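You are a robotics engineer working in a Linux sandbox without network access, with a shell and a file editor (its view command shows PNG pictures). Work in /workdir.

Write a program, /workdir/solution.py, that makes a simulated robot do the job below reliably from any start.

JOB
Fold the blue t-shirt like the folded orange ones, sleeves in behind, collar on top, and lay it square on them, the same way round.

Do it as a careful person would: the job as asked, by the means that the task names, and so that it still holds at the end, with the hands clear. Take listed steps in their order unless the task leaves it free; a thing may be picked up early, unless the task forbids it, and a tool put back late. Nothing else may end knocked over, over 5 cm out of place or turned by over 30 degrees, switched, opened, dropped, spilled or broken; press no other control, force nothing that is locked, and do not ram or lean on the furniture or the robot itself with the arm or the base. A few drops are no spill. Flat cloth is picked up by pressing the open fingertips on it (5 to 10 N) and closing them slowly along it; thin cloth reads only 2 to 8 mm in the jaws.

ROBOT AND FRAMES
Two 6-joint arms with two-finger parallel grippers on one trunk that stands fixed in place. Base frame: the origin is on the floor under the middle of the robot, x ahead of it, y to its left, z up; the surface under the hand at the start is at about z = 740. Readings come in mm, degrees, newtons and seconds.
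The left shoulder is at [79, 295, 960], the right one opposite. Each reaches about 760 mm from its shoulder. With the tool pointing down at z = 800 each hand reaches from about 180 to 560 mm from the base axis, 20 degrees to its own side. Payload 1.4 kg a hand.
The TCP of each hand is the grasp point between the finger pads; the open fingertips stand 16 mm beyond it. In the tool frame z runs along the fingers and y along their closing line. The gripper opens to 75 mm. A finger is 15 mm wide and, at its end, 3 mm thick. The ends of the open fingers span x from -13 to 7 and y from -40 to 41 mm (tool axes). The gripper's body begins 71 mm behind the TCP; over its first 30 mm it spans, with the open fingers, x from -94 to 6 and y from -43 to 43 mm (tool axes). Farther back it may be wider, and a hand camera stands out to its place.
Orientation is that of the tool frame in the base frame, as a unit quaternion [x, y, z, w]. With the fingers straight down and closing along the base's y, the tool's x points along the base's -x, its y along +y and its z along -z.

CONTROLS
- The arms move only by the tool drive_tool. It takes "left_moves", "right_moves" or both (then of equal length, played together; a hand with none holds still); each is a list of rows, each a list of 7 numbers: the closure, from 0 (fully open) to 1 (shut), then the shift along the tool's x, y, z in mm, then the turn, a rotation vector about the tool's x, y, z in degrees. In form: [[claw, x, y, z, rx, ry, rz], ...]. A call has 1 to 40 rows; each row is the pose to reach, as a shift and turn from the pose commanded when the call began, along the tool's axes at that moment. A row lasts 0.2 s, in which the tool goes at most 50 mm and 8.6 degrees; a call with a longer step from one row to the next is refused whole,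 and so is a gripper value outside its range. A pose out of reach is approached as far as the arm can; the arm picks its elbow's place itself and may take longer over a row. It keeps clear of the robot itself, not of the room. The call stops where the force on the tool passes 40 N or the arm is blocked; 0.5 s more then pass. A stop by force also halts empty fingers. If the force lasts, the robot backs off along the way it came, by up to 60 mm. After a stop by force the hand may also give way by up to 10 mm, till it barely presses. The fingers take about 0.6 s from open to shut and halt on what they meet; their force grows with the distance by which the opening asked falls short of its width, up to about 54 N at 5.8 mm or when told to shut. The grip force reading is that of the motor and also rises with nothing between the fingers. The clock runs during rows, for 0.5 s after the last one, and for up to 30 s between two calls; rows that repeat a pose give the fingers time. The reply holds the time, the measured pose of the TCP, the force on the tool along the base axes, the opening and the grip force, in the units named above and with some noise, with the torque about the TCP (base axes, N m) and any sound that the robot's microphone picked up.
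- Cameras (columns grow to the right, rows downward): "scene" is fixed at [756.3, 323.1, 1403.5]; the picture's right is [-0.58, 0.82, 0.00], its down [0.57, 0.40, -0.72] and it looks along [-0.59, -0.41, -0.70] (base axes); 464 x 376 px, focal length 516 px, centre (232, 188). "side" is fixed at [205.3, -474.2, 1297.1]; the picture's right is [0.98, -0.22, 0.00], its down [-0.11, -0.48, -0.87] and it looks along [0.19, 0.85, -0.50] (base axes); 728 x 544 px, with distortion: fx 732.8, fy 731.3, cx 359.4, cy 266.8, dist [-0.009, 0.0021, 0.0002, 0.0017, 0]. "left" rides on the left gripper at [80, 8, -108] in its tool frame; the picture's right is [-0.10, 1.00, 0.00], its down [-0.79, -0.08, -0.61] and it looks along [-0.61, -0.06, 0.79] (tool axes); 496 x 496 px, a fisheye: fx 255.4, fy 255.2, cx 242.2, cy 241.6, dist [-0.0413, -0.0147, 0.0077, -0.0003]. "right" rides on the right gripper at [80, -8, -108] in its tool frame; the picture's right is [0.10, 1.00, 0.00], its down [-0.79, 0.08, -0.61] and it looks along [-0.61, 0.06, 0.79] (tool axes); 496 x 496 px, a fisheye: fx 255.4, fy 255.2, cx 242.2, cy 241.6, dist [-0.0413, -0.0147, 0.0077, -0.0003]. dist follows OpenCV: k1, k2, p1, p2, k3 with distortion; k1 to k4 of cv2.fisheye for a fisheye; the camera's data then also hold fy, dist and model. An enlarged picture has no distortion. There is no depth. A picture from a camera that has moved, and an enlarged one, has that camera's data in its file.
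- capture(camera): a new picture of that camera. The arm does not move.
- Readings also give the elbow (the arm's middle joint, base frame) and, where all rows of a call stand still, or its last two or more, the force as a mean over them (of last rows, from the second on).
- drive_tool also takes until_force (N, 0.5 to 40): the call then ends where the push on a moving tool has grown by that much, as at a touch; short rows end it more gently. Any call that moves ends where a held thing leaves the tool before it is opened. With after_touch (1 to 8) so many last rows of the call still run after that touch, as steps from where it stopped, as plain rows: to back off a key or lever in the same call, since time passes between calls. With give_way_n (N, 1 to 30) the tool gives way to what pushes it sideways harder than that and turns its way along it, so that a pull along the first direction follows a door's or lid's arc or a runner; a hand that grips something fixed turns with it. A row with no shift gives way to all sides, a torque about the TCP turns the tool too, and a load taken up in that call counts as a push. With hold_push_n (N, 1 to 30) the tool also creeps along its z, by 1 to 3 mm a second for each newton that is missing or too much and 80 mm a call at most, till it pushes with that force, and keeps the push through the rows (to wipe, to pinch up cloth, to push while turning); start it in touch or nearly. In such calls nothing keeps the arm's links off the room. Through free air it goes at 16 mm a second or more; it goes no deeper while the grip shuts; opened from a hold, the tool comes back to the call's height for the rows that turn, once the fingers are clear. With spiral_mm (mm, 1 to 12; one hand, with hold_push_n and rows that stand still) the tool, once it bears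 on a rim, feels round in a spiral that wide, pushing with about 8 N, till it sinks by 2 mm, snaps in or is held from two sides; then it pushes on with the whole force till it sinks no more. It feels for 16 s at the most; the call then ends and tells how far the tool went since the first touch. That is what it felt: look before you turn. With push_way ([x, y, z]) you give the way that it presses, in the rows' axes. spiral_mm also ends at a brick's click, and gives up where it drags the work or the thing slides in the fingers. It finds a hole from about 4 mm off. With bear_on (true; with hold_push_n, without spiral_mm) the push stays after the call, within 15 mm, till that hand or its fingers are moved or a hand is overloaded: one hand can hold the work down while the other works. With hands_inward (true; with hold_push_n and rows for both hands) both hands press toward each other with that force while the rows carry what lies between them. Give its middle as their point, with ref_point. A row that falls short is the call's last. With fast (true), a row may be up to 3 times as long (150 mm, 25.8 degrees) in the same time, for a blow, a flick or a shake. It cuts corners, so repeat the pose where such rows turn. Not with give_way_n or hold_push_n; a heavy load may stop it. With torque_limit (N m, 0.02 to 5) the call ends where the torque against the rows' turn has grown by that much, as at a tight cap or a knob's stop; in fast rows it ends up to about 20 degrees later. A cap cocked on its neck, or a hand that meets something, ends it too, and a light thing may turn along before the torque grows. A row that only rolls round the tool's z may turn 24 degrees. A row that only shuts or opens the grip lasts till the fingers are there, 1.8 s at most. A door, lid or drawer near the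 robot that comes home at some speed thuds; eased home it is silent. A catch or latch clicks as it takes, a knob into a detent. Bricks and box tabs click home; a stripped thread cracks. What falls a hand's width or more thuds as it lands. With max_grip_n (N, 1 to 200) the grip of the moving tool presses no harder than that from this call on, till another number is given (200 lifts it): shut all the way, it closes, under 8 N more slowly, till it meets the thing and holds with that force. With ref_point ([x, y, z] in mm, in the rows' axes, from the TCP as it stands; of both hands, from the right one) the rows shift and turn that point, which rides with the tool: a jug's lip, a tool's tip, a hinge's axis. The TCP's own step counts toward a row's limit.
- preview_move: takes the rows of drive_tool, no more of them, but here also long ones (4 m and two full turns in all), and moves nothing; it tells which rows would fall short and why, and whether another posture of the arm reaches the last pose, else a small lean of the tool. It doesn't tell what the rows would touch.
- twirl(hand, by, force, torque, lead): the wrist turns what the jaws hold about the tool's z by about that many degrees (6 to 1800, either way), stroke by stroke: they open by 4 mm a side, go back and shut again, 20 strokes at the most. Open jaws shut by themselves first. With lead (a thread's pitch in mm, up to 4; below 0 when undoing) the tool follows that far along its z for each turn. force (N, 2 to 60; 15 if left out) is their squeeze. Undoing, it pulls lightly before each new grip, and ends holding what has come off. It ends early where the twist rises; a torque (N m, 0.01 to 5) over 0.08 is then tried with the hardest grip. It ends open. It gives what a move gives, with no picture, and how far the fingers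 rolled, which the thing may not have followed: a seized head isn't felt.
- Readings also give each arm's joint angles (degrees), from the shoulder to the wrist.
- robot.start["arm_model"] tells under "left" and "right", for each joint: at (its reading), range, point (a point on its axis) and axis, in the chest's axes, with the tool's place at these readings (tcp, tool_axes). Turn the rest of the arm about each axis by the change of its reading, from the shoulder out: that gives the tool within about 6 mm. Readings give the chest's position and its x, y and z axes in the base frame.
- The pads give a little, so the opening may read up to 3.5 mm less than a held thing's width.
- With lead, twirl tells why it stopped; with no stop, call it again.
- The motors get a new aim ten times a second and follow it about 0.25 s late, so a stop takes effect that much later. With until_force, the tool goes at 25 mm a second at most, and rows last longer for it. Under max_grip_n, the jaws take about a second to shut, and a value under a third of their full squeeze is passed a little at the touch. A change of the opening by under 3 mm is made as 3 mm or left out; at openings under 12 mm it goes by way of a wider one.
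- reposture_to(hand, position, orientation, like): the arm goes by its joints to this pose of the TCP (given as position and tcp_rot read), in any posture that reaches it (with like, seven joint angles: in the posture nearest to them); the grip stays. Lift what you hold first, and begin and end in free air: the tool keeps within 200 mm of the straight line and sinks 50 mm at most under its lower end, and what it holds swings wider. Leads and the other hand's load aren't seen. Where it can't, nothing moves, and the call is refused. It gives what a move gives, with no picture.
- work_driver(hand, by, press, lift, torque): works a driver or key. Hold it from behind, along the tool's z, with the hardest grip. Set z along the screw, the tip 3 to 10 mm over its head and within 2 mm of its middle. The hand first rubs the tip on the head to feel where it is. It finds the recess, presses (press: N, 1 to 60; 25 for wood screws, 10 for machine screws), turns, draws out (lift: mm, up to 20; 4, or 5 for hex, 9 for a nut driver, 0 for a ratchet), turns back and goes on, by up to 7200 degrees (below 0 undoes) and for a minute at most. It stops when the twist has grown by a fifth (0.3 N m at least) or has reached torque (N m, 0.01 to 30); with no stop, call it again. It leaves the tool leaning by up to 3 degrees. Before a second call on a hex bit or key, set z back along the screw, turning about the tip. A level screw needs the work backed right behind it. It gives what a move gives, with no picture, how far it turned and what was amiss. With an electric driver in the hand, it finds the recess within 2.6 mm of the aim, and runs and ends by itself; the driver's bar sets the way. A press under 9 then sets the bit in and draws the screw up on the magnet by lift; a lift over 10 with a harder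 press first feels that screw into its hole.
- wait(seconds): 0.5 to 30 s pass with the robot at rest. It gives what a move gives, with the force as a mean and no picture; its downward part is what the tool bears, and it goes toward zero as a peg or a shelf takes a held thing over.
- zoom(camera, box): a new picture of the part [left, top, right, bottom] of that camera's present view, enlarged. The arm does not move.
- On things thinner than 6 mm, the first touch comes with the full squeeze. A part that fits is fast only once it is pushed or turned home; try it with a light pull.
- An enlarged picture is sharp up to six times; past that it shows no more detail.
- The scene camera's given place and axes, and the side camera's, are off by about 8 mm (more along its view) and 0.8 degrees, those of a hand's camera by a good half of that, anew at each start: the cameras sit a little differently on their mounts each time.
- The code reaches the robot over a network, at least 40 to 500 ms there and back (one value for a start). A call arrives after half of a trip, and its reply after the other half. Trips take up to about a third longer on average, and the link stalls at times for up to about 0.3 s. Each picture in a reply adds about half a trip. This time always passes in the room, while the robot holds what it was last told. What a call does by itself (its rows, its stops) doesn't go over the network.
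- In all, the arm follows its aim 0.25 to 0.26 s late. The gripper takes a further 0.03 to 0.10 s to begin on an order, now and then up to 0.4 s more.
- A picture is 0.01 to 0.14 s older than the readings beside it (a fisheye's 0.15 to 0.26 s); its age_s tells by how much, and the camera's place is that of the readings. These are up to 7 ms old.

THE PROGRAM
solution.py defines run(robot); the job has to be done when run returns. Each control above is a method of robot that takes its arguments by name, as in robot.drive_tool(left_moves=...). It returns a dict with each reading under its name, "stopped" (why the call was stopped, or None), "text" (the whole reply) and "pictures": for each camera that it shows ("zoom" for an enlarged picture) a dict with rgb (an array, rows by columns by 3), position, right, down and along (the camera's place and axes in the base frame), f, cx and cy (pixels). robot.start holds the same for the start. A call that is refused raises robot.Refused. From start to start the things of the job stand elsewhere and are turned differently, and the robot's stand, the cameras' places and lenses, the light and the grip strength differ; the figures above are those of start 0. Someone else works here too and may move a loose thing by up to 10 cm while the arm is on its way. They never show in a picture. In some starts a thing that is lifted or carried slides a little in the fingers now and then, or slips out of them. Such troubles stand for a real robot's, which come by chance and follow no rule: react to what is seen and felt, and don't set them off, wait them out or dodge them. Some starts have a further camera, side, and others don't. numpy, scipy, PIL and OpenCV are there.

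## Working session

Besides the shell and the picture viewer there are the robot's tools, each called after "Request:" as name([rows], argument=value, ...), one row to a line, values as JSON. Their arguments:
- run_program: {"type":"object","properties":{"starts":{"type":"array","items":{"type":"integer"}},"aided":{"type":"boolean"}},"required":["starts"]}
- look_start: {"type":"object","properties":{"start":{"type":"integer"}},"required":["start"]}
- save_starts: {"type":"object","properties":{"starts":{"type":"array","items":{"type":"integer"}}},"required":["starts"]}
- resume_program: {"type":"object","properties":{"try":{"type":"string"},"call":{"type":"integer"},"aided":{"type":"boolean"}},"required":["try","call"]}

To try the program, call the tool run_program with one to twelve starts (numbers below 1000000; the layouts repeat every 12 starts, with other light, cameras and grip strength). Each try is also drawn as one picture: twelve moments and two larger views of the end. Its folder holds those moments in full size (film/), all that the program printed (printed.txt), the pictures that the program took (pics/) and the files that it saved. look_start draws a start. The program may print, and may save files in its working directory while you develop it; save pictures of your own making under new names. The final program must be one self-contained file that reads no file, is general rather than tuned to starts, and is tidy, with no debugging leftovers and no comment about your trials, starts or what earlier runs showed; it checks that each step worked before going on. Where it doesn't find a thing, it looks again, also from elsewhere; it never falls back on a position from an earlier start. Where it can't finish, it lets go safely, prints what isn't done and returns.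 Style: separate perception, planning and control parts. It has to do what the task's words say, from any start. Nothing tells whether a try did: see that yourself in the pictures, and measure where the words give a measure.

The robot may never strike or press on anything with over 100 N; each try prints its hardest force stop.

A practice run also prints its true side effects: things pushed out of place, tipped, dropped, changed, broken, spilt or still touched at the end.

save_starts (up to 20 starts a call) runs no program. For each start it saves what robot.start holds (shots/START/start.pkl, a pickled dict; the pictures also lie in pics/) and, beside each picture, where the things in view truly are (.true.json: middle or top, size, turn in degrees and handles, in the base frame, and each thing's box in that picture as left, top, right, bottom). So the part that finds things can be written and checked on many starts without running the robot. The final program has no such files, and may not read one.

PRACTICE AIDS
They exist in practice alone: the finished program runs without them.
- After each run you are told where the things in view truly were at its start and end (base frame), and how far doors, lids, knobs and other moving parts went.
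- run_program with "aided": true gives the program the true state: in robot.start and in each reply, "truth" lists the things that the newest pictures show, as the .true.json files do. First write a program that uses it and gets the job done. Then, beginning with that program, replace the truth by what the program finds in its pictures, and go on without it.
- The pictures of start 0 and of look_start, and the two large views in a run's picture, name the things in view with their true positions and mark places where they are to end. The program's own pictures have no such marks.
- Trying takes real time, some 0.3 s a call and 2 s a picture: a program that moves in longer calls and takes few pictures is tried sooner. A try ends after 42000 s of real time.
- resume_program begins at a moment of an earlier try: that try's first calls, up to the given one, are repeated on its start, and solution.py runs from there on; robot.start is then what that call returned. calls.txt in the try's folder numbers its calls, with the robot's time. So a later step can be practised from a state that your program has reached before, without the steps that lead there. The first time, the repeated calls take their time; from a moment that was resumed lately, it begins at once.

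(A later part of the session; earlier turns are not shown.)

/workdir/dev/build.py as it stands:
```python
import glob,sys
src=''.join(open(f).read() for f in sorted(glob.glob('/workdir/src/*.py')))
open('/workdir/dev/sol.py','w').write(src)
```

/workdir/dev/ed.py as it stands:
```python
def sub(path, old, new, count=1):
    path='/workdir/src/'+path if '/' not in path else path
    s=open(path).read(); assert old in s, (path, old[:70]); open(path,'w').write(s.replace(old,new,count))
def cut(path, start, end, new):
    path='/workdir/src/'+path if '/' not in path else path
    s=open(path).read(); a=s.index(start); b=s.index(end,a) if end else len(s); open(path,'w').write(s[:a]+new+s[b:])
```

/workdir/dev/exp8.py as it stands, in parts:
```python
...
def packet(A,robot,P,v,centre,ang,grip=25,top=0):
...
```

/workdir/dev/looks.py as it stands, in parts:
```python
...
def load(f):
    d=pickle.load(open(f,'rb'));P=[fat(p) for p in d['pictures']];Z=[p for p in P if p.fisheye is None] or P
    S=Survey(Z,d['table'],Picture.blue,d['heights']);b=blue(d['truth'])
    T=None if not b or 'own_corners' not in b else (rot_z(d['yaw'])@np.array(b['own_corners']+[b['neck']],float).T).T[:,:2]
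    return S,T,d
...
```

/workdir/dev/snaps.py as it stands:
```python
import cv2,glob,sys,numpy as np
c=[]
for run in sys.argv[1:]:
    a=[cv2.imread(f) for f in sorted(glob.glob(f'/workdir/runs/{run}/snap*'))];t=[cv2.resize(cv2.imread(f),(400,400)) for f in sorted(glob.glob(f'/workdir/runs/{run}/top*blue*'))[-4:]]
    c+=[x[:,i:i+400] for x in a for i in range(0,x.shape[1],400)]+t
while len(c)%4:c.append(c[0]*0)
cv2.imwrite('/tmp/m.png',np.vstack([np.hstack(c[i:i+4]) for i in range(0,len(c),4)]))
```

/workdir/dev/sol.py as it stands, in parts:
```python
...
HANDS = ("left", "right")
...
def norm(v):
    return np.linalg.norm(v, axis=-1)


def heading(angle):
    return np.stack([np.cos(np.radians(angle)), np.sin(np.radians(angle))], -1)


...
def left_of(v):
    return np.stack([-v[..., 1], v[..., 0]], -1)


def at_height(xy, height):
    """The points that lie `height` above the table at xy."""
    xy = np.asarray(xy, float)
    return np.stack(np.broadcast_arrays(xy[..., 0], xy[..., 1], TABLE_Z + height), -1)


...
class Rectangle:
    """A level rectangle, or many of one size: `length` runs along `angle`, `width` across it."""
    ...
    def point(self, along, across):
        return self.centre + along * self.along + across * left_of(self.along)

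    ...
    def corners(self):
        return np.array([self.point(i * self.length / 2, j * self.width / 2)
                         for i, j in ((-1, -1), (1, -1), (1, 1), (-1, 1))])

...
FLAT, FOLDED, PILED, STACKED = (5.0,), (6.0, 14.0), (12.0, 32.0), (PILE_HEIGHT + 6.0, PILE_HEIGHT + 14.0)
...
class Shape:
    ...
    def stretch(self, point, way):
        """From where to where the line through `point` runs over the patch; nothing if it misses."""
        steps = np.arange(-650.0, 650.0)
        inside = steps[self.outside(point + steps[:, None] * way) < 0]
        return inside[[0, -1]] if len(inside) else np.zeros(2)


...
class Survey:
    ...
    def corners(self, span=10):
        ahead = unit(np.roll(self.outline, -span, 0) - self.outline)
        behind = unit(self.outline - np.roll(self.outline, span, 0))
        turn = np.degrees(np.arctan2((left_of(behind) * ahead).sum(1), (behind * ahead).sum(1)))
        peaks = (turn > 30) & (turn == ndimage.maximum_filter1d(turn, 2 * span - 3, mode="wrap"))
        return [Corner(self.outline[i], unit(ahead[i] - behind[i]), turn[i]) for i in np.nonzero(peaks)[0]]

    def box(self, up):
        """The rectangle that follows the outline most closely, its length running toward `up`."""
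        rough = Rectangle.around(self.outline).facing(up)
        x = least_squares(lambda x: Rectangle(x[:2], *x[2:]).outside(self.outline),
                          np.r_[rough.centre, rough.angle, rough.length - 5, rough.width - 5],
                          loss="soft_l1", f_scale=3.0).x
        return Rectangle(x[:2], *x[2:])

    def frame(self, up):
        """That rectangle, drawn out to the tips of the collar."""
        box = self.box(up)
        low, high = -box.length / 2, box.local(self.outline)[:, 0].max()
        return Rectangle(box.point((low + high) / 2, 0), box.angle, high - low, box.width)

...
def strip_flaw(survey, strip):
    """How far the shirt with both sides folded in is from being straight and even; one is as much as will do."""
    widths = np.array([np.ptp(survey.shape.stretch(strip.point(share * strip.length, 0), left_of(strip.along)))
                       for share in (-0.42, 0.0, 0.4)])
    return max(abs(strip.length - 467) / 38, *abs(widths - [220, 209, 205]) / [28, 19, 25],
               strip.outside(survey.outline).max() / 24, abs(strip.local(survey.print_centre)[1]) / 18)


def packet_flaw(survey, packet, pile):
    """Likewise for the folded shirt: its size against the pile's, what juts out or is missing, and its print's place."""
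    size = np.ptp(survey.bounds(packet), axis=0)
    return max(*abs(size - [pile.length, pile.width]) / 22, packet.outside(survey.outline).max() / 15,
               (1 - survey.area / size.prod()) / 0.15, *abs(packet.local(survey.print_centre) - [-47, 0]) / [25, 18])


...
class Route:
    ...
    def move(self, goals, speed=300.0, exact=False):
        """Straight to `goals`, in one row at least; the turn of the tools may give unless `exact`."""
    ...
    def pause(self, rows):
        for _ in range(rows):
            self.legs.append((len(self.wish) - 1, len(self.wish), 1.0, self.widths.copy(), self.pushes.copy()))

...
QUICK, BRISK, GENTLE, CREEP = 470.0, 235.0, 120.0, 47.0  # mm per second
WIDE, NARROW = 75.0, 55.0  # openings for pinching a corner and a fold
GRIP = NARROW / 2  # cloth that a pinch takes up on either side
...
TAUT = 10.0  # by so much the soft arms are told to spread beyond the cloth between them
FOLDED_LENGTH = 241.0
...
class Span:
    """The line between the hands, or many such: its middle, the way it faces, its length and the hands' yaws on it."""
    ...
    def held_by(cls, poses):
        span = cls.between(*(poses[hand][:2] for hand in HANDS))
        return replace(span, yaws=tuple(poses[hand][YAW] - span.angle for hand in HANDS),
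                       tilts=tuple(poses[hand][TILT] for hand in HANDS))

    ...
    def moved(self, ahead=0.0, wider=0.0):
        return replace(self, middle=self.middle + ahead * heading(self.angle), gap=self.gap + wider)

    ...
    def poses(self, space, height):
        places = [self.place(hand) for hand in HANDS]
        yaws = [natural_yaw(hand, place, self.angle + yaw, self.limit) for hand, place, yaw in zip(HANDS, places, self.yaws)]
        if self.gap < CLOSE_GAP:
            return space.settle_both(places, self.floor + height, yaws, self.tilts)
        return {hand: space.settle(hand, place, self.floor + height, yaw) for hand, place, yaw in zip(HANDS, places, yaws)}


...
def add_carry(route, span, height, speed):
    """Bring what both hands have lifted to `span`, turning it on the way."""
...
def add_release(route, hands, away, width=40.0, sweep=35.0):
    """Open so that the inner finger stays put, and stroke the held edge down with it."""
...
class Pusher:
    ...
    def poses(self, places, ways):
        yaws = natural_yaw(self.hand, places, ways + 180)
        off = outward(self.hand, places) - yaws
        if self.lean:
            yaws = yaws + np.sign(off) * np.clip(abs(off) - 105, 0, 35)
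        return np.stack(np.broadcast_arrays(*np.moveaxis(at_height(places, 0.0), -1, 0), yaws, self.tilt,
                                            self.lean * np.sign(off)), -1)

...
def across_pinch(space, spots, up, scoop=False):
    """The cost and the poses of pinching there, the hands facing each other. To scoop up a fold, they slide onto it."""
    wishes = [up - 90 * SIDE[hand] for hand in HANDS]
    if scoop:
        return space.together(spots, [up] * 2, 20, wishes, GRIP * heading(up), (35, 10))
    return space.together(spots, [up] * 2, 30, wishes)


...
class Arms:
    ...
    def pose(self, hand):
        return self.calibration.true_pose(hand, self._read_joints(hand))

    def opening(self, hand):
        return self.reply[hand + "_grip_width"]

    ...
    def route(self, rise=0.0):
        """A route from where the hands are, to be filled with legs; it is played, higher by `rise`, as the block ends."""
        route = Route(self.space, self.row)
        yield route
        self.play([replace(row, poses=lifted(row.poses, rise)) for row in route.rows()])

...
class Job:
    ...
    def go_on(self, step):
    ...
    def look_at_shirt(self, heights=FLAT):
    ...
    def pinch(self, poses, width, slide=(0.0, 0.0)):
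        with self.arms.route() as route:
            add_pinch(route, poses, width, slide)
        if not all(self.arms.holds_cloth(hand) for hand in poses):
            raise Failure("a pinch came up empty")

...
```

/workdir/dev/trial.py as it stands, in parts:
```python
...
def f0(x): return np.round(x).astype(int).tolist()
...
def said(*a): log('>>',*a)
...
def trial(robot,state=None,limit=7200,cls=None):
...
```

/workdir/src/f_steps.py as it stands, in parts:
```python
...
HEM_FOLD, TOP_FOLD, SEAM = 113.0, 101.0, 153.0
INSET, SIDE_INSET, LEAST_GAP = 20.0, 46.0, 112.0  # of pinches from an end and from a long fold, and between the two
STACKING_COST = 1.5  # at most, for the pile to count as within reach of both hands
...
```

```bash
cd /workdir && grep -h ">> pinch\|>> held\|>> lift\|>> carry\|SNAP" runs/02[2-9]*/log.txt | cut -c1-230; python3 dev/snaps.py 024_start35 028_start35; ls runs/028_start35 runs/024_start35 | grep -i "snap\|top"
```

```text
>> pinch ('l', [463, 335, -84, 0], 'err', [6, -2, -2], 3.8) ('r', [517, -70, 86, 20], 'err', [3, 2, -3], 3.7)
>> pinch ('l', [498, 136, -4, 5], 'err', [0, 1, -1], 3.8) ('r', [335, 118, 16, 30], 'err', [2, -7, 1], 4.1)
>> pinch ('l', [503, 356, -108, 0], 'err', [6, -3, 0], 7.4) ('r', [431, 137, 62, 25], 'err', [6, -2, -1], 4.1)
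>> pinch ('l', [478, 336, -84, 0], 'err', [4, -1, -3], 3.7) ('r', [528, -66, 86, 25], 'err', [3, 1, -2], 3.2)
>> SNAP strip HH 125 SS 47 [[491.0, 356.0, 742.0], [366.0, 345.0, 742.0], [465.0, -13.0, 741.0], [420.0, -27.0, 744.0]] [460.0, -115.0, 742.0]
>> pinch ('l', [477, 131, 6, 0], 'err', [0, -1, 0], 6.6) ('r', [346, 118, 6, 35], 'err', [-1, 2, 2], 6.4)
>> SNAP pinched HH 123 SS 48 [[496.0, 326.0, 742.0], [373.0, 320.0, 742.0], [464.0, 5.0, 741.0], [418.0, -9.0, 744.0]] [460.0, -94.0, 742.0]
>> SNAP half HH 120 SS 54 [[514.0, 250.0, 742.0], [394.0, 248.0, 742.0], [462.0, 79.0, 741.0], [412.0, 60.0, 746.0]] [466.0, -32.0, 742.0]
>> SNAP strip HH 47 SS 85 [[522.0, 251.0, 758.0], [482.0, 233.0, 742.0], [525.0, 172.0, 741.0], [461.0, 226.0, 756.0]] [549.0, 190.0, 768.0]
>> pinch ('l', [478, 132, 6, 0], 'err', [2, 0, -1], 6.2) ('r', [347, 119, 6, 35], 'err', [-2, 2, 2], 6.5)
>> held [5.8, 5.9] 119.96734100299865
>> SNAP hang HH 129 SS 25 [[568.0, 281.0, 782.0], [522.0, 161.0, 772.0], [542.0, 212.0, 821.0], [556.0, 192.0, 827.0]] [570.0, 224.0, 764.0]
>> SNAP laid HH 138 SS 14 [[517.0, 308.0, 747.0], [469.0, 179.0, 745.0], [465.0, 241.0, 746.0], [465.0, 233.0, 758.0]] [530.0, 243.0, 742.0]
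>> pinch ('l', [487, 333, -108, 0], 'err', [8, -3, 2], 6.0) ('r', [435, 172, 52, 30], 'err', [8, 2, 3], 3.2)
>> SNAP pinch HH 141 SS 14 [[504.0, 318.0, 748.0], [473.0, 181.0, 753.0], [467.0, 241.0, 745.0], [468.0, 231.0, 755.0]] [516.0, 254.0, 742.0]
>> SNAP stack HH 210 SS 171 [[621.0, 47.0, 790.0], [423.0, 99.0, 742.0], [529.0, -145.0, 741.0], [575.0, 15.0, 782.0]] [646.0, -4.0, 783.0]
>> SNAP stack HH 210 SS 171 [[621.0, 47.0, 790.0], [423.0, 99.0, 742.0], [529.0, -145.0, 741.0], [575.0, 15.0, 782.0]] [646.0, -4.0, 783.0]
>> pinch ('l', [339, 365, -98, 0], 'err', [-3, 4, 4], 6.6) ('r', [297, 237, 72, 45], 'err', [-5, 4, 4], 4.6)
>> SNAP pinch HH 141 SS 15 [[517.0, 308.0, 748.0], [465.0, 177.0, 745.0], [463.0, 241.0, 746.0], [462.0, 232.0, 758.0]] [525.0, 243.0, 742.0]
>> SNAP stack HH 175 SS 59 [[632.0, -111.0, 789.0], [651.0, -285.0, 792.0], [631.0, -207.0, 788.0], [586.0, -169.0, 786.0]] [620.0, -124.0, 793.0]
>> SNAP stack HH 175 SS 60 [[660.0, -249.0, 789.0], [629.0, -421.0, 792.0], [632.0, -341.0, 788.0], [599.0, -291.0, 786.0]] [646.0, -258.0, 793.0]
>> pinch ('l', [344, 366, -98, 0], 'err', [-2, 3, 4], 6.6) ('r', [303, 241, 72, 45], 'err', [-5, 4, 7], 8.8)
>> lift ([463, 322, 977, -98, 0, 6], 6.4) ([423, 204, 980, 72, 50, 7], 5.0) 125.4100650958772
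>> SNAP lift HH 106 SS 21 [[477.0, 301.0, 775.0], [429.0, 207.0, 768.0], [434.0, 257.0, 824.0], [442.0, 253.0, 843.0]] [459.0, 290.0, 783.0]
>> carry ([655, -171, 1009, -89, 59, 69], 6.2) ([635, -279, 1014, 83, 46, -33], 5.0) 109.20038031661281
>> SNAP carry HH 70 SS 36 [[660.0, -214.0, 822.0], [629.0, -274.0, 802.0], [629.0, -238.0, 857.0], [628.0, -226.0, 891.0]] [656.0, -211.0, 837.0]
>> SNAP stack HH 116 SS 38 [[675.0, -185.0, 796.0], [646.0, -297.0, 786.0], [622.0, -256.0, 787.0], [593.0, -232.0, 787.0]] [665.0, -214.0, 786.0]
>> pinch ('l', [343, 365, -88, 20], 'err', [1, 6, 5], 6.6) ('r', [301, 238, 72, 40], 'err', [-5, 4, 5], 8.6)
>> lift ([465, 328, 974, -88, 20, 6], 6.2) ([419, 196, 968, 72, 45, -7], 4.3) 140.1793691122848
>> SNAP lift HH 112 SS 16 [[471.0, 303.0, 773.0], [428.0, 202.0, 753.0], [445.0, 261.0, 808.0], [453.0, 250.0, 816.0]] [500.0, 260.0, 770.0]
>> carry ([625, -97, 1008, -67, 65, 20], 6.2) ([633, -230, 1011, 95, 37, -34], 4.1) 133.28120083513656
>> SNAP carry HH 91 SS 26 [[632.0, -145.0, 824.0], [633.0, -232.0, 799.0], [626.0, -182.0, 851.0], [634.0, -183.0, 876.0]] [660.0, -177.0, 833.0]
>> SNAP stack HH 121 SS 35 [[641.0, -129.0, 791.0], [639.0, -250.0, 798.0], [625.0, -209.0, 789.0], [605.0, -180.0, 786.0]] [662.0, -156.0, 784.0]
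>> pinch ('l', [488, 343, -85, 0], 'err', [3, -1, -3], 4.3) ('r', [508, -78, -85, 0], 'err', [3, 0, -5], 3.7)
>> pinch ('l', [471, 130, 4, 0], 'err', [1, 0, -1], 5.0) ('r', [360, 123, 4, 45], 'err', [0, 4, 3], 5.0)
snap_151_hang.png
snap_161_laid.png
top_10_halve_blue.png
top_11_stack_blue.png
snap_179_lift.png
snap_183_carry.png
snap_191_stack.png
top_11_stack_blue.png
top_12_stack_orange.png
top_13_stack_orange.png
top_14_inspect_blue.png
```

View /tmp/m.png

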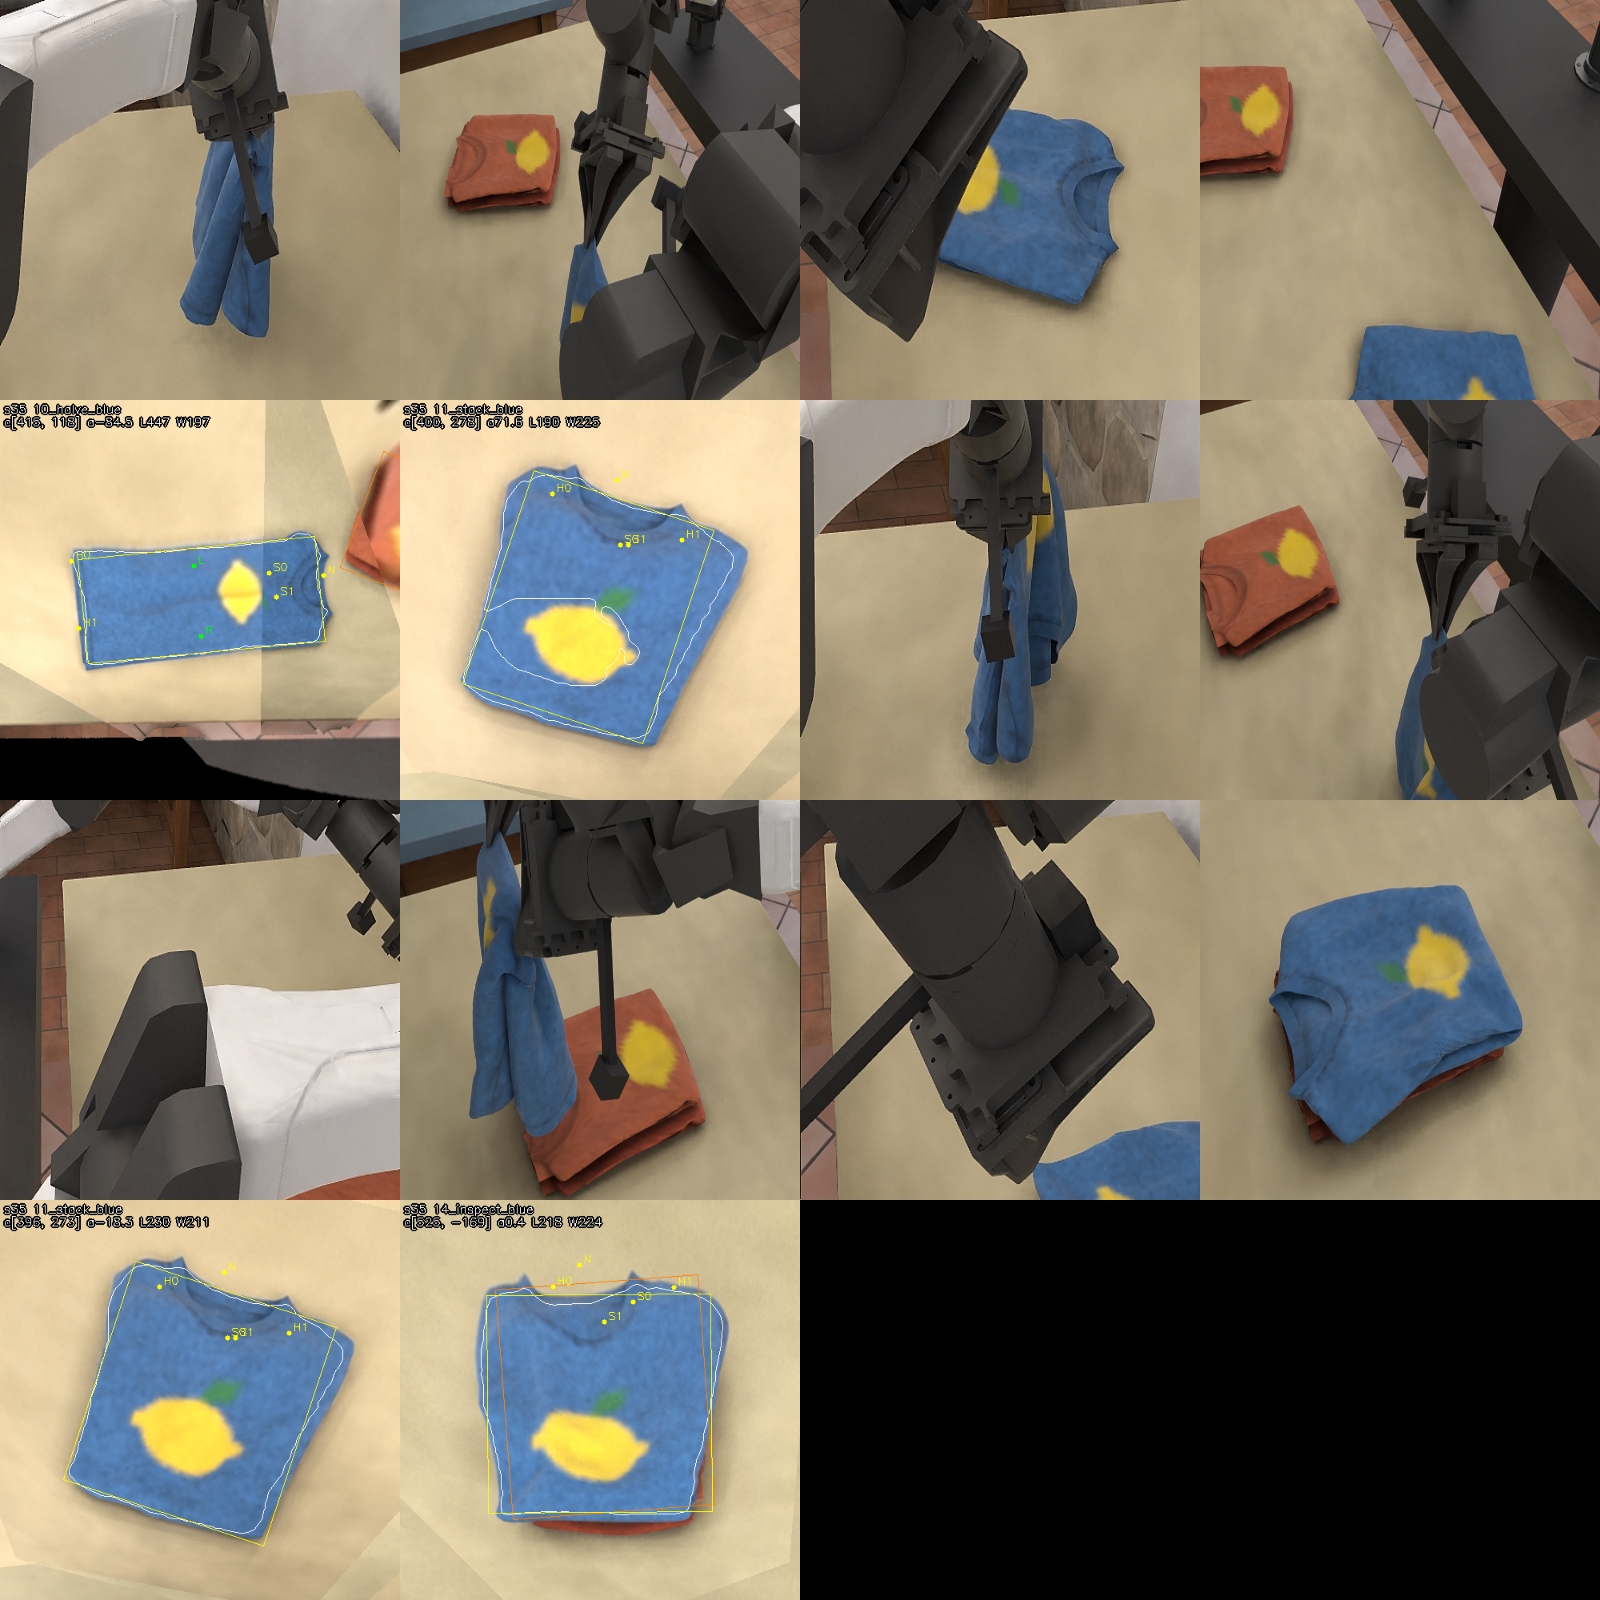

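```bash
cd /workdir && cat dev/dry2.py dev/fake.py | head -80; cat solution.py; grep -h "table" runs/018_start*/log.txt | head -3; python3 - <<'E'
import sys;sys.path.insert(0,'dev')
import pickle,glob
from sol import *
for n in range(24,36):
    f=sorted(glob.glob(f'runs/018_start{n}/look_*.pkl'))[0];d=pickle.load(open(f,'rb'));print(n%12,np.round(d['table'].corners()).tolist())
E
```

```text
"""dry run of the end game from a saved strip"""
import sys;sys.path.insert(0,'/workdir/dev')
from dry import *
import trial
class Dry2(Job):
    def __init__(s,state,look):
        d=pickle.load(open(f'/workdir/runs/{state}.pkl','rb'));s.fake=Fake(0);s.fake.verbose=False;s.fake.p=dict(zip(HANDS,d['aims']));s.fake.start.update(s.fake.reply())
        s.calibration=d['calibration'];s.arms=Arms(s.fake,s.calibration);s.space=s.arms.space;s.space.pile=d['pile'];s.arms.row=d['row'];s.planner=Planner(s.space);s.laid=s.pile_home=s.stacked=None;s.steps=s.lays=s.rounds=0;s.space.pile=replace(s.space.pile,length=244,width=213);s.shapes=[];s.marks=[];s.whereabouts=d['whereabouts']
        s.fake.reply0=s.fake.reply;s.fake.reply=lambda:{**s.fake.reply0(),**{h+'_grip_width':5. if s.closed[h] else 60. for h in HANDS}};s.closed={h:False for h in HANDS}
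        dr=s.fake.drive_tool
        def drive(**kw):
            for h in HANDS: s.closed[h]=kw[h+'_moves'][-1][0]>.95
            return dr(**kw)
        s.fake.drive_tool=drive
        L=pickle.load(open(f'/workdir/runs/{look}.pkl','rb'));S=Survey([trial.fat(p) for p in L['pictures']],L['table'],Picture.blue,FOLDED);s.box=replace(S.box(S.print_centre-S.centre),length=470,width=204);print('strip',trial.rect(s.box))
        P=s.planner;pl=Planner.packet_lay
        def packet_lay(*a): s.pl=r=pl(*a);print('   packet',r.span.middle,r.span.angle,r.travel,round(r.cost,1),np.array(r.span.yaws));return r
        Planner.packet_lay=packet_lay
    def look_at_pile(s,p): s.go(s.overlook(p));s.planner=Planner(s.space)
    def go(s,poses):
        with s.arms.route() as r: r.move({h:poses.get(h,survey_pose(h,s.whereabouts)) for h in HANDS},QUICK)
    def look_at_shirt(s,heights=FLAT):
        if heights==STACKED: s.box=s.space.pile
        s.go(s.overlook(s.whereabouts) if heights==STACKED else {});P=s.box.corners();s.shapes.append(P)
        return synth2(P,s.box.point(s.box.length/2-170,0))
    def spread(s,survey=None): print('   REJECTED');raise SystemExit
    def pinch(s,poses,*a):
        s.marks+=[p[:2] for p in poses.values()];print('      pinch',*[np.round(p[[0,1,3,4]]) for p in poses.values()]);super().pinch(poses,*a)
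    def halve(s):
        r=super().halve()
        if r==s.stack: s.box=Rectangle(s.pl.span.moved(FOLDED_LENGTH/2-GRIP).middle,s.pl.span.angle,241,210)
        return r
    def shove(s,t): print('   shove',t.pusher,trial.rect(t.end));super().shove(t)
    def tow(s,t):
        super().tow(t);(a,_,w0),(b,_,w1)=t.stops[0],t.stops[-1];R=rot_z(w1-w0)[:2,:2];s.box=replace(s.box,centre=b+R@(s.box.centre-a),angle=s.box.angle+w1-w0)
        print('   tow',t.hand,a,round(w0),'->',b,round(w1));s.marks+=[p for p,_,_ in t.stops]
    def set_down(s): print('   SET DOWN');traceback.print_exc(limit=-4);raise SystemExit
if __name__=='__main__':
    import glob
    st=sys.argv[1];last=lambda p:sorted(glob.glob(f'/workdir/runs/018_start{st}/{p}'))[0][14:-4]
    t=time.time();J=Dry2(last('state_*halve*'),last('look_*halve*'))
    try: J.go_on(J.halve)
    except SystemExit: pass
    print('  time',round(time.time()-t),'sim',round(J.fake.t))
"""kinematic stand-in to catch errors before a slow run"""
from kit import *
def frame_joints(h,p,R):
    yaw,lean,tilt=Rotation.from_matrix(R@TOOL_DOWN).as_euler("ZXY",degrees=True);return joints_for(h,np.r_[p+16*R[:,2],yaw,-tilt,lean])
class Fake:
    class Refused(Exception):pass
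    def __init__(s,st,aim=None):
        s.start=pickle.load(open(f'/workdir/shots/{st}/start.pkl','rb'));s.st=st;s.t=0;s.verbose=True
        s.truth=pickle.load(open(f'/workdir/dev/cal_{st}.pkl','rb'))[2];s.start['truth']=s.truth
        s.p={h:(np.array(s.start[h+'_position']),Rotation.from_quat(s.start[h+'_tcp_rot']).as_matrix()) for h in HANDS}
        if aim:
            a=pickle.load(open(f'/workdir/runs/{aim}.pkl','rb'));s.p=dict(a) if isinstance(a,dict) else dict(zip(HANDS,a));s.start.update(s.reply())
    def reply(s):
        r={'stopped':None,'text':'','time_s':round(s.t,1),'truth':s.truth}
        for h in HANDS:
            r[h+'_position']=s.p[h][0].tolist();r[h+'_tcp_rot']=Rotation.from_matrix(s.p[h][1]).as_quat();r[h+'_force']=[0,0,0];r[h+'_grip_width']=5.
            r[h+'_joint angles']=np.insert(frame_joints(h,*s.p[h]),2,0)
        return r
    def drive_tool(s,fast=False,**kw):
        for h in HANDS:
            if h+'_moves' not in kw: continue
            p0,R0=s.p[h];assert len(kw[h+'_moves'])<=40
            for row in kw[h+'_moves']:
                p,R=p0+R0@row[1:4],R0@rot_vector(row[4:]);k=3 if fast else 1
                assert 0<=row[0]<=1 and norm(p-s.p[h][0])<=50*k and norm(turn_between(s.p[h][1],R))<=8.6*k,(norm(p-s.p[h][0]),norm(turn_between(s.p[h][1],R)))
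                s.p[h]=p,R
            n=len(kw[h+'_moves'])
        s.t+=n*.2+.8;return s.reply()
    def wait(s,seconds): s.t+=seconds;return s.reply()
    def capture(s,camera): return {'pictures':{camera:s.start['pictures'][camera]},'truth':s.truth}
    def zoom(s,camera,box): return {'pictures':{'zoom':s.start['pictures'][camera]},'truth':s.truth}
    def preview_move(s,**kw):
        Q={}
        for h in HANDS:
            p0,R0=s.p[h];Q[h]=np.array([frame_joints(h,p0+R0@row[1:4],R0@rot_vector(row[4:])) for row in kw[h+'_moves']])
        m=[joint_margins(Q[h]) for h in HANDS];B=[arm_balls(h,Q[h]) for h in HANDS];b=[body_gap(h,x) for h,x in zip(HANDS,B)];g=arms_gap(*B)
import sys
sys.path.insert(0,'/workdir/dev')
def run(robot):
    import trial
    trial.trial(robot,state='018_start35/state_127_tuck',limit=1)
0 [[883.0, -697.0], [885.0, 588.0], [191.0, 589.0], [189.0, -696.0]]
1 [[193.0, -648.0], [894.0, -647.0], [893.0, 645.0], [192.0, 644.0]]
2 [[957.0, -798.0], [955.0, 497.0], [255.0, 496.0], [257.0, -799.0]]
3 [[923.0, -732.0], [970.0, 567.0], [262.0, 592.0], [216.0, -707.0]]
4 [[226.0, -1199.0], [1156.0, -271.0], [651.0, 235.0], [-279.0, -693.0]]
5 [[726.0, -385.0], [1231.0, 108.0], [327.0, 1035.0], [-179.0, 541.0]]
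6 [[964.0, -845.0], [952.0, 458.0], [246.0, 452.0], [258.0, -851.0]]
7 [[225.0, -739.0], [926.0, -718.0], [888.0, 569.0], [187.0, 548.0]]
8 [[124.0, -1247.0], [1028.0, -316.0], [520.0, 178.0], [-384.0, -753.0]]
9 [[226.0, -649.0], [930.0, -673.0], [972.0, 618.0], [269.0, 641.0]]
10 [[930.0, -706.0], [945.0, 587.0], [244.0, 595.0], [229.0, -697.0]]
11 [[200.0, -683.0], [900.0, -675.0], [887.0, 600.0], [187.0, 593.0]]
```

```bash
cd /workdir && cat > dev/exp_r.py <<'E'
from exp_m1 import *
def spots_at(survey,box,along,gap):
    middle,across=box.point(along,0),left_of(box.along);e=np.median([survey.shape.stretch(box.point(along+k,0),across) for k in(-30,-15,0)],0)
    return middle+(e.mean()+np.c_[[.5,-.5]]*gap)*across
class RMix:
    def show(s,tag,drop=100,half=170): pass
    def halve(s):
        s.step='halve';survey=s.look_at_shirt(FOLDED);strip=survey.frame(survey.print_centre-survey.centre);sol.strip_flaw(survey,strip)
        spots=spots_at(survey,strip,strip.length/2-50,128);_,poses=across_pinch(s.space,spots,strip.angle);held=Span.held_by(poses)
        s.pinch(poses,NARROW);hang=strip.length-50-GRIP
        end=replace(held,middle=np.array([450.,170.]),angle=-15.,gap=held.gap+TAUT)
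        hem=50+GRIP-18;top=FOLDED_LENGTH-50-GRIP
        with s.arms.route() as r:
            for ahead,height in((-10,60),(-90,200),(-150,hang-20)): r.move(held.moved(ahead,TAUT).poses(r.space,height),BRISK)
            add_carry(r,end.moved(hem),hang+35,BRISK);r.pause(3)
        s.show('hang',220,260)
        with s.arms.route() as r:
            for ahead,height,speed in((hem,hang+5,GENTLE),(hem-50,hang-30,200),(-top,hang-hem-top+5,200)): r.move(end.moved(ahead).poses(r.space,height),speed)
        s.show('half',150,230)
        with s.arms.route() as r:
            for ahead,height,speed in((-top+60,top-35,200),(-45,55,200),(0,18,GENTLE)): r.move(end.moved(ahead).poses(r.space,height),speed)
            add_release(r,HANDS,heading(end.angle))
        s.whereabouts=end.moved(-40).middle;s.box=Rectangle(s.whereabouts,end.angle,241,210)
        s.store('stack');return s.stack
    def stack(s):
        s.step='stack';survey=s.look_at_shirt(FOLDED);packet=survey.frame(survey.centre-survey.print_centre);sol.packet_flaw(survey,packet,s.space.pile);s.snap('laid',at_height(survey.centre,10))
        spots=spots_at(survey,packet,packet.length/2-72,120);_,poses=across_pinch(s.space,spots,packet.angle);held=Span.held_by(poses)
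        s.pinch(poses,WIDE);hang=packet.length-72-WIDE/2
        with s.arms.route() as r:
            for ahead,height in((-10,60),(-60,hang+40)): r.move(held.moved(ahead,TAUT).poses(r.space,height),BRISK)
            r.pause(3)
        s.show('hang2',80,170)
        with s.arms.route() as r:
            for ahead,height,speed in((-hang+20,hang+20,200),(-hang+20,hang,200),(-30,55,200),(20,18,GENTLE)): r.move(held.moved(ahead,TAUT).poses(r.space,height),speed)
            add_release(r,HANDS,heading(held.angle))
        survey=s.look_at_shirt(FOLDED);packet=survey.frame(survey.centre-survey.print_centre);sol.packet_flaw(survey,packet,s.space.pile);s.snap('laid2',at_height(survey.centre,10))
class R(RMix,Trial):
    fixed={}
    def set_down(s): said(traceback.format_exc());raise Timeout
    def snap(s,*a): snap(s,*a)
    def show(s,tag,drop=100,half=170): said(tag,*[(f0(s.arms.pose(h)),s.arms.opening(h)) for h in HANDS],norm(s.arms.pose('left')[:3]-s.arms.pose('right')[:3]));snap(s,tag,np.mean([s.arms.pose(h)[:3] for h in HANDS],0)-[0,0,drop],half)
if __name__=='__main__':
    from dry2 import Dry2
    class D(RMix,Dry2):
        def snap(s,*a):pass
        def store(s,*a):pass
    J=D('029_start35/state_137_halve','029_start35/look_10_halve_blue');J.go_on(J.halve);print(J.fake.t)
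E
cd dev && python3 build.py && time python3 exp_r.py 2>&1 | tail -20; tail -5 log.txt
```

```text
strip c[420, 123] a-86.3 L470 W204
      pinch [496. -58. -26.  30.] [368. -66.  24.  45.]
      pinch [ 474.  225. -115.    0.] [444. 109.  65.  45.]
39.0
>> frame c[412, 180] a-14.8 L242 W209
>> packet_flaw 0.12 w [211, 210, 209, 209, 211] bounds [[-122, -105], [121, 105]] out 1 fill 1.01 print [-50, 0]
>> box c[411, 180] a-14.8 L241 W209 ragged 1 -1
>> frame c[412, 180] a-14.8 L242 W209
>> packet_flaw 0.12 w [211, 210, 209, 209, 211] bounds [[-122, -105], [121, 105]] out 1 fill 1.01 print [-50, 0]
real	0m3.263s
user	0m2.645s
sys	0m0.814s
```

```bash
cd /workdir && cat > solution.py <<'E'
import sys
sys.path.insert(0,'/workdir/dev')
def run(robot):
    import exp_r
    exp_r.trial(robot,state='029_start35/state_137_halve',limit=1,cls=exp_r.R)
E
```

```text
(no output)
```

Request:
resume_program(try="029_start35", call=137, aided=true)

```text
start 35: the program ran to its end; ended at 238 s after 44 calls; force stops 0; side effects: none; picture: runs/030_start35/film.png
truly, at the start (base frame, mm): blue t-shirt middle [500.0, 82.0, 766.0], its own corners (two of the hem, then the upper outer ends) [[446.0, 57.0, 746.0], [470.0, 105.0, 742.0], [511.0, 49.0, 741.0], [493.0, 228.0, 747.0]], the middle of its top edge [539.0, 122.0, 742.0], 20% lying open; folded orange t-shirt middle [569.0, -292.0, 771.0], turned -111.0 degrees
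truly, at the end (base frame, mm): blue t-shirt middle [499.0, 163.0, 759.0], its own corners (two of the hem, then the upper outer ends) [[627.0, 186.0, 749.0], [549.0, 81.0, 741.0], [447.0, 162.0, 745.0], [465.0, 157.0, 755.0]], the middle of its top edge [560.0, 165.0, 769.0], 24% lying open
0 steps ['>> DONE the blue shirt is not folded False\n']
```

```bash
cd /workdir; grep ">>" runs/030*/log.txt | cut -c1-250; python3 dev/snaps.py 030_start35
```

```text
>> LOOK 10_halve_blue area 92187 print 7043 cut False centre [418, 126] {'corners': [[346.0, -107.0, 753.0], [520.0, -128.0, 742.0], [538.0, 361.0, 743.0], [306.0, 341.0, 747.0]], 'top_z': 765.0, 'lies_open': 0.55}
>> box c[418, 121] a-86.2 L452 W199 ragged 12 -11
>> frame c[418, 115] a-86.2 L464 W199
>> strip_flaw 0.64 w [218, 205, 199, 196, 194] bounds [[-240, -109], [229, 111]] out 11 fill 0.89 print [74, 8]
>> pinch ('l', [494, -63, -26, 30], 'err', [0, 5, 0], 7.6) ('r', [367, -71, 24, 45], 'err', [1, 6, 3], 6.8)
>> hang ([525, 212, 1157, 44, 49, -21], 7.0) ([490, 91, 1159, 95, 60, -35], 6.5) 126.03236741354662
>> SNAP hang HH 146 SS 37 [[538.0, 212.0, 743.0], [512.0, 68.0, 743.0], [530.0, 131.0, 1064.0], [494.0, 137.0, 1070.0]] [540.0, 160.0, 1152.0]
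>> half ([311, 274, 909, 44, 29, -1], 7.0) ([277, 152, 916, 96, 47, 5], 6.5) 126.75563417039515
>> SNAP half HH 161 SS 28 [[546.0, 215.0, 745.0], [498.0, 61.0, 747.0], [311.0, 192.0, 809.0], [289.0, 198.0, 826.0]] [322.0, 224.0, 893.0]
>> LOOK 11_stack_blue area 48287 print 8062 cut False centre [431, 178] {'corners': [[521.0, 58.0, 759.0], [586.0, 246.0, 747.0], [380.0, 315.0, 759.0], [321.0, 81.0, 757.0]], 'top_z': 782.0, 'lies_open': 0.29}
>> box c[431, 175] a-17.3 L208 W229 ragged 21 -19
>> frame c[440, 171] a-17.3 L229 W229
>> packet_flaw 2.08 w [234, 240, 229, 222, 199] bounds [[-119, -130], [114, 117]] out 16 fill 0.84 print [-60, 34]
>> SNAP laid HH 149 SS 16 [[579.0, 207.0, 742.0], [531.0, 66.0, 741.0], [370.0, 178.0, 750.0], [384.0, 184.0, 756.0]] [495.0, 178.0, 759.0]
>> pinch ('l', [500, 220, -117, 0], 'err', [-9, 5, 2], 7.2) ('r', [464, 106, 63, 45], 'err', [-8, 7, 3], 7.2)
>> hang2 ([442, 240, 894, -114, 1, -1], 7.0) ([408, 122, 895, 63, 46, 7], 7.0) 122.38429497786207
>> SNAP hang2 HH 101 SS 23 [[485.0, 196.0, 858.0], [452.0, 101.0, 862.0], [414.0, 162.0, 802.0], [411.0, 167.0, 824.0]] [438.0, 204.0, 907.0]
>> LOOK 12_stack_blue area 40106 print 8725 cut False centre [484, 158] {'corners': [[557.0, 47.0, 744.0], [628.0, 228.0, 742.0], [453.0, 292.0, 758.0], [394.0, 48.0, 747.0]], 'top_z': 801.0, 'lies_open': 0.24}
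>> box c[484, 153] a-108.2 L230 W175 ragged 14 -24
>> frame c[482, 147] a-108.2 L243 W175
>> packet_flaw 1.22 w [181, 174, 183, 168, 122] bounds [[-124, -92], [122, 101]] out 13 fill 0.85 print [-44, -22]
>> SNAP laid2 HH 131 SS 21 [[627.0, 186.0, 749.0], [549.0, 81.0, 741.0], [447.0, 162.0, 745.0], [465.0, 157.0, 755.0]] [560.0, 165.0, 769.0]
>> DONE the blue shirt is not folded False
>> END [{'name': 'blue t-shirt', 'centre': [499.0, 163.0, 759.0], 'corners': [[557.0, 47.0, 744.0], [628.0, 228.0, 742.0], [453.0, 292.0, 758.0], [394.0, 48.0, 747.0]], 'top_z': 801.0, 'own_corners': [[627.0, 186.0, 749.0], [549.0, 81.0, 741.0], [447
```

View /tmp/m.png

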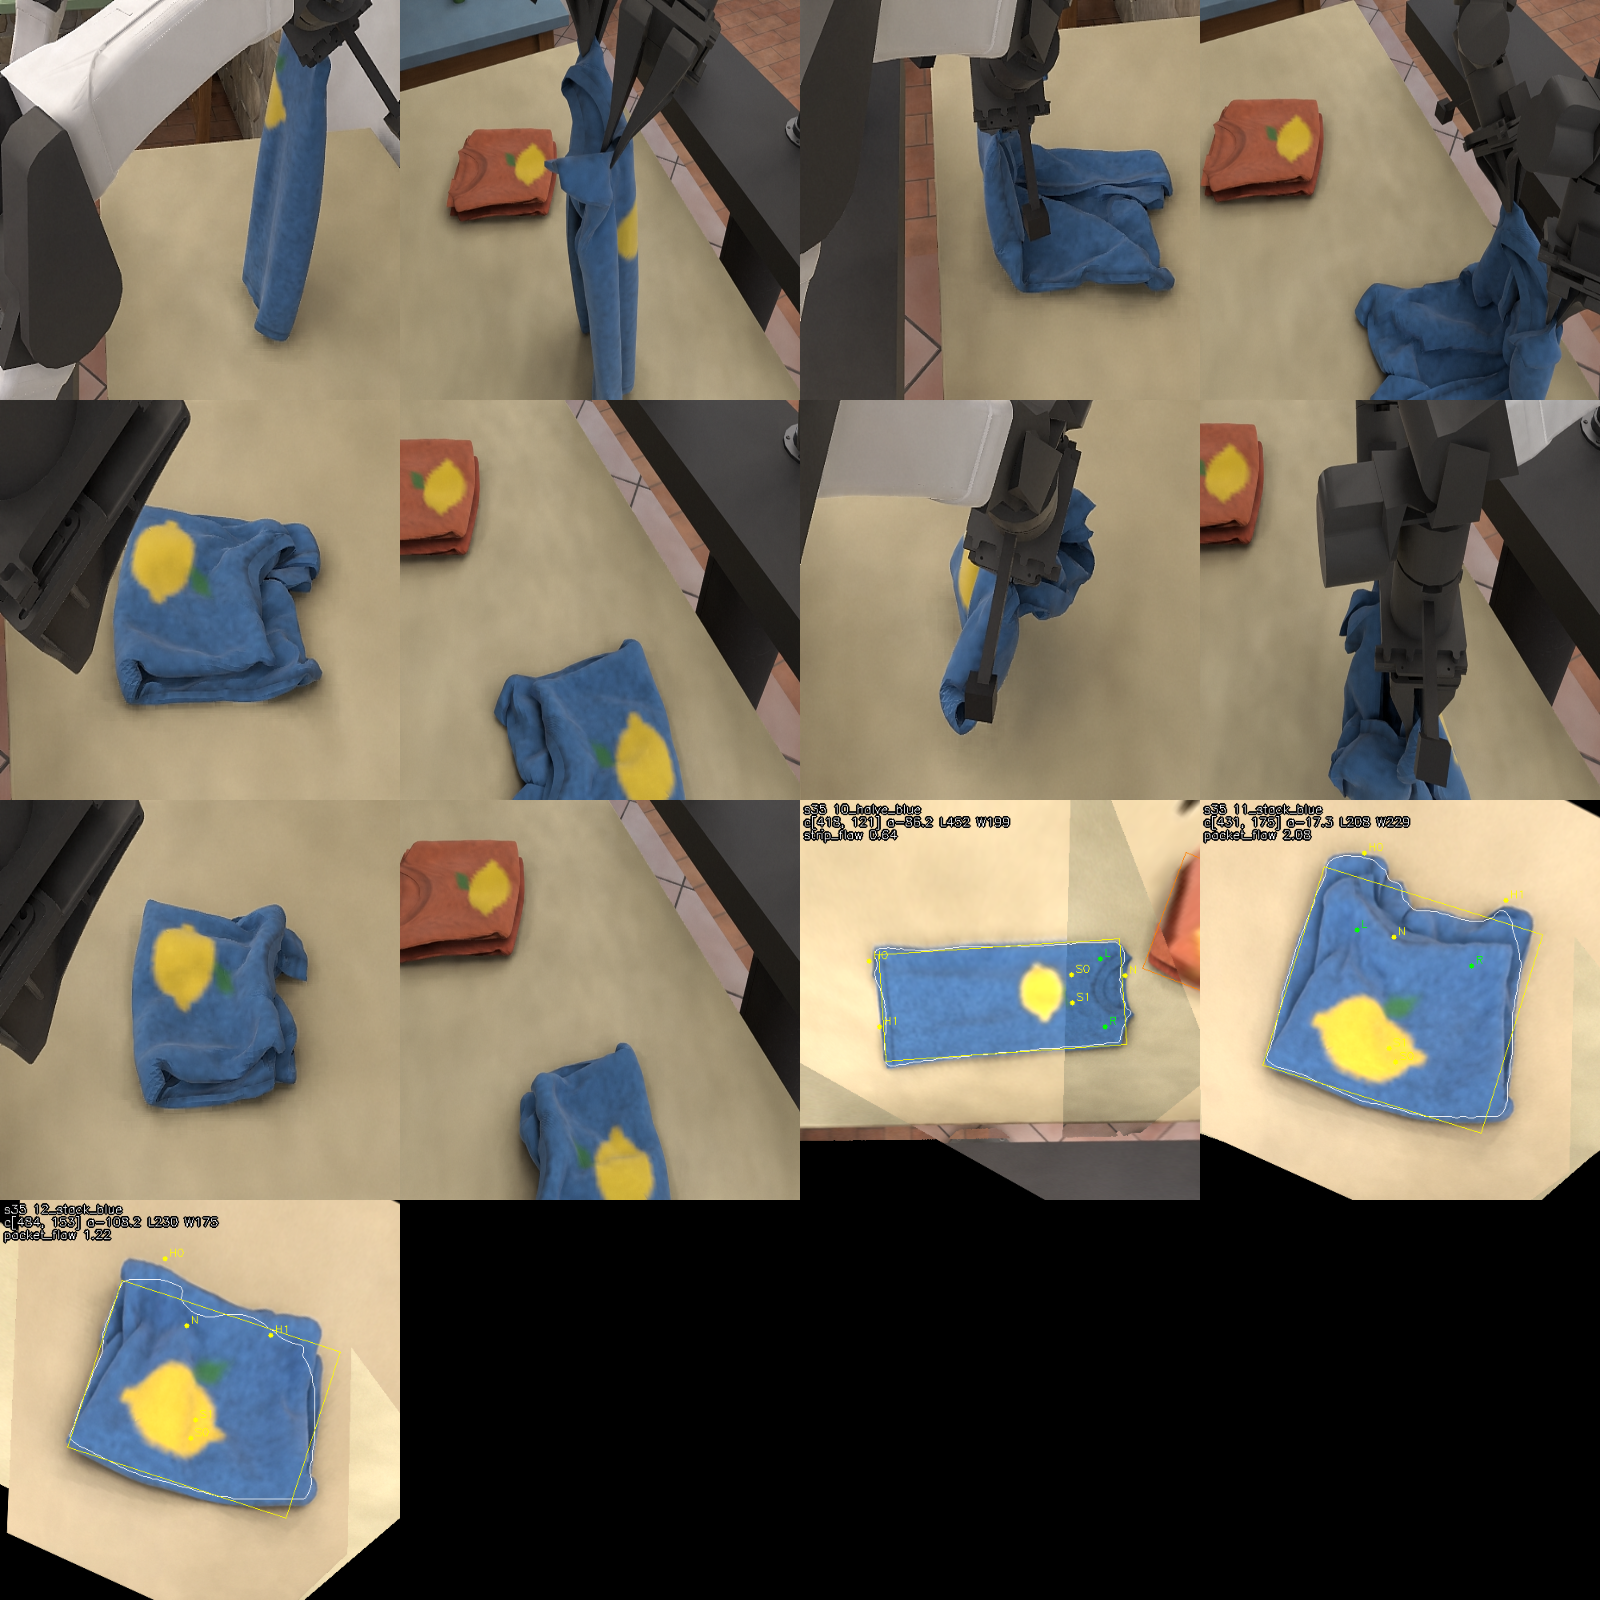

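```bash
cd /workdir && cd dev && python3 - <<'E'
from ed import *
sub('f_steps.py','20.0, 46.0, 112.0','20.0, 35.0, 112.0')
E
python3 build.py; cd ..; cat > solution.py <<'E'
import sys
sys.path.insert(0,'/workdir/dev')
def run(robot):
    import trial
    trial.trial(robot,state='029_start35/state_137_halve',limit=1)
E
```

```text
(no output)
```

Request:
resume_program(try="029_start35", call=137, aided=true)

```text
start 35: the program ran to its end; ended at 243 s after 18 calls; force stops 0; side effects: none; picture: runs/031_start35/film.png
truly, at the start (base frame, mm): blue t-shirt middle [500.0, 82.0, 766.0], its own corners (two of the hem, then the upper outer ends) [[446.0, 57.0, 746.0], [470.0, 105.0, 742.0], [511.0, 49.0, 741.0], [493.0, 228.0, 747.0]], the middle of its top edge [539.0, 122.0, 742.0], 20% lying open; folded orange t-shirt middle [569.0, -292.0, 771.0], turned -111.0 degrees
truly, at the end (base frame, mm): blue t-shirt middle [475.0, 239.0, 753.0], its own corners (two of the hem, then the upper outer ends) [[562.0, 341.0, 744.0], [579.0, 153.0, 752.0], [552.0, 210.0, 745.0], [519.0, 230.0, 745.0]], the middle of its top edge [597.0, 276.0, 742.0], 32% lying open
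2 steps ['>> TIMEOUT\n']
```

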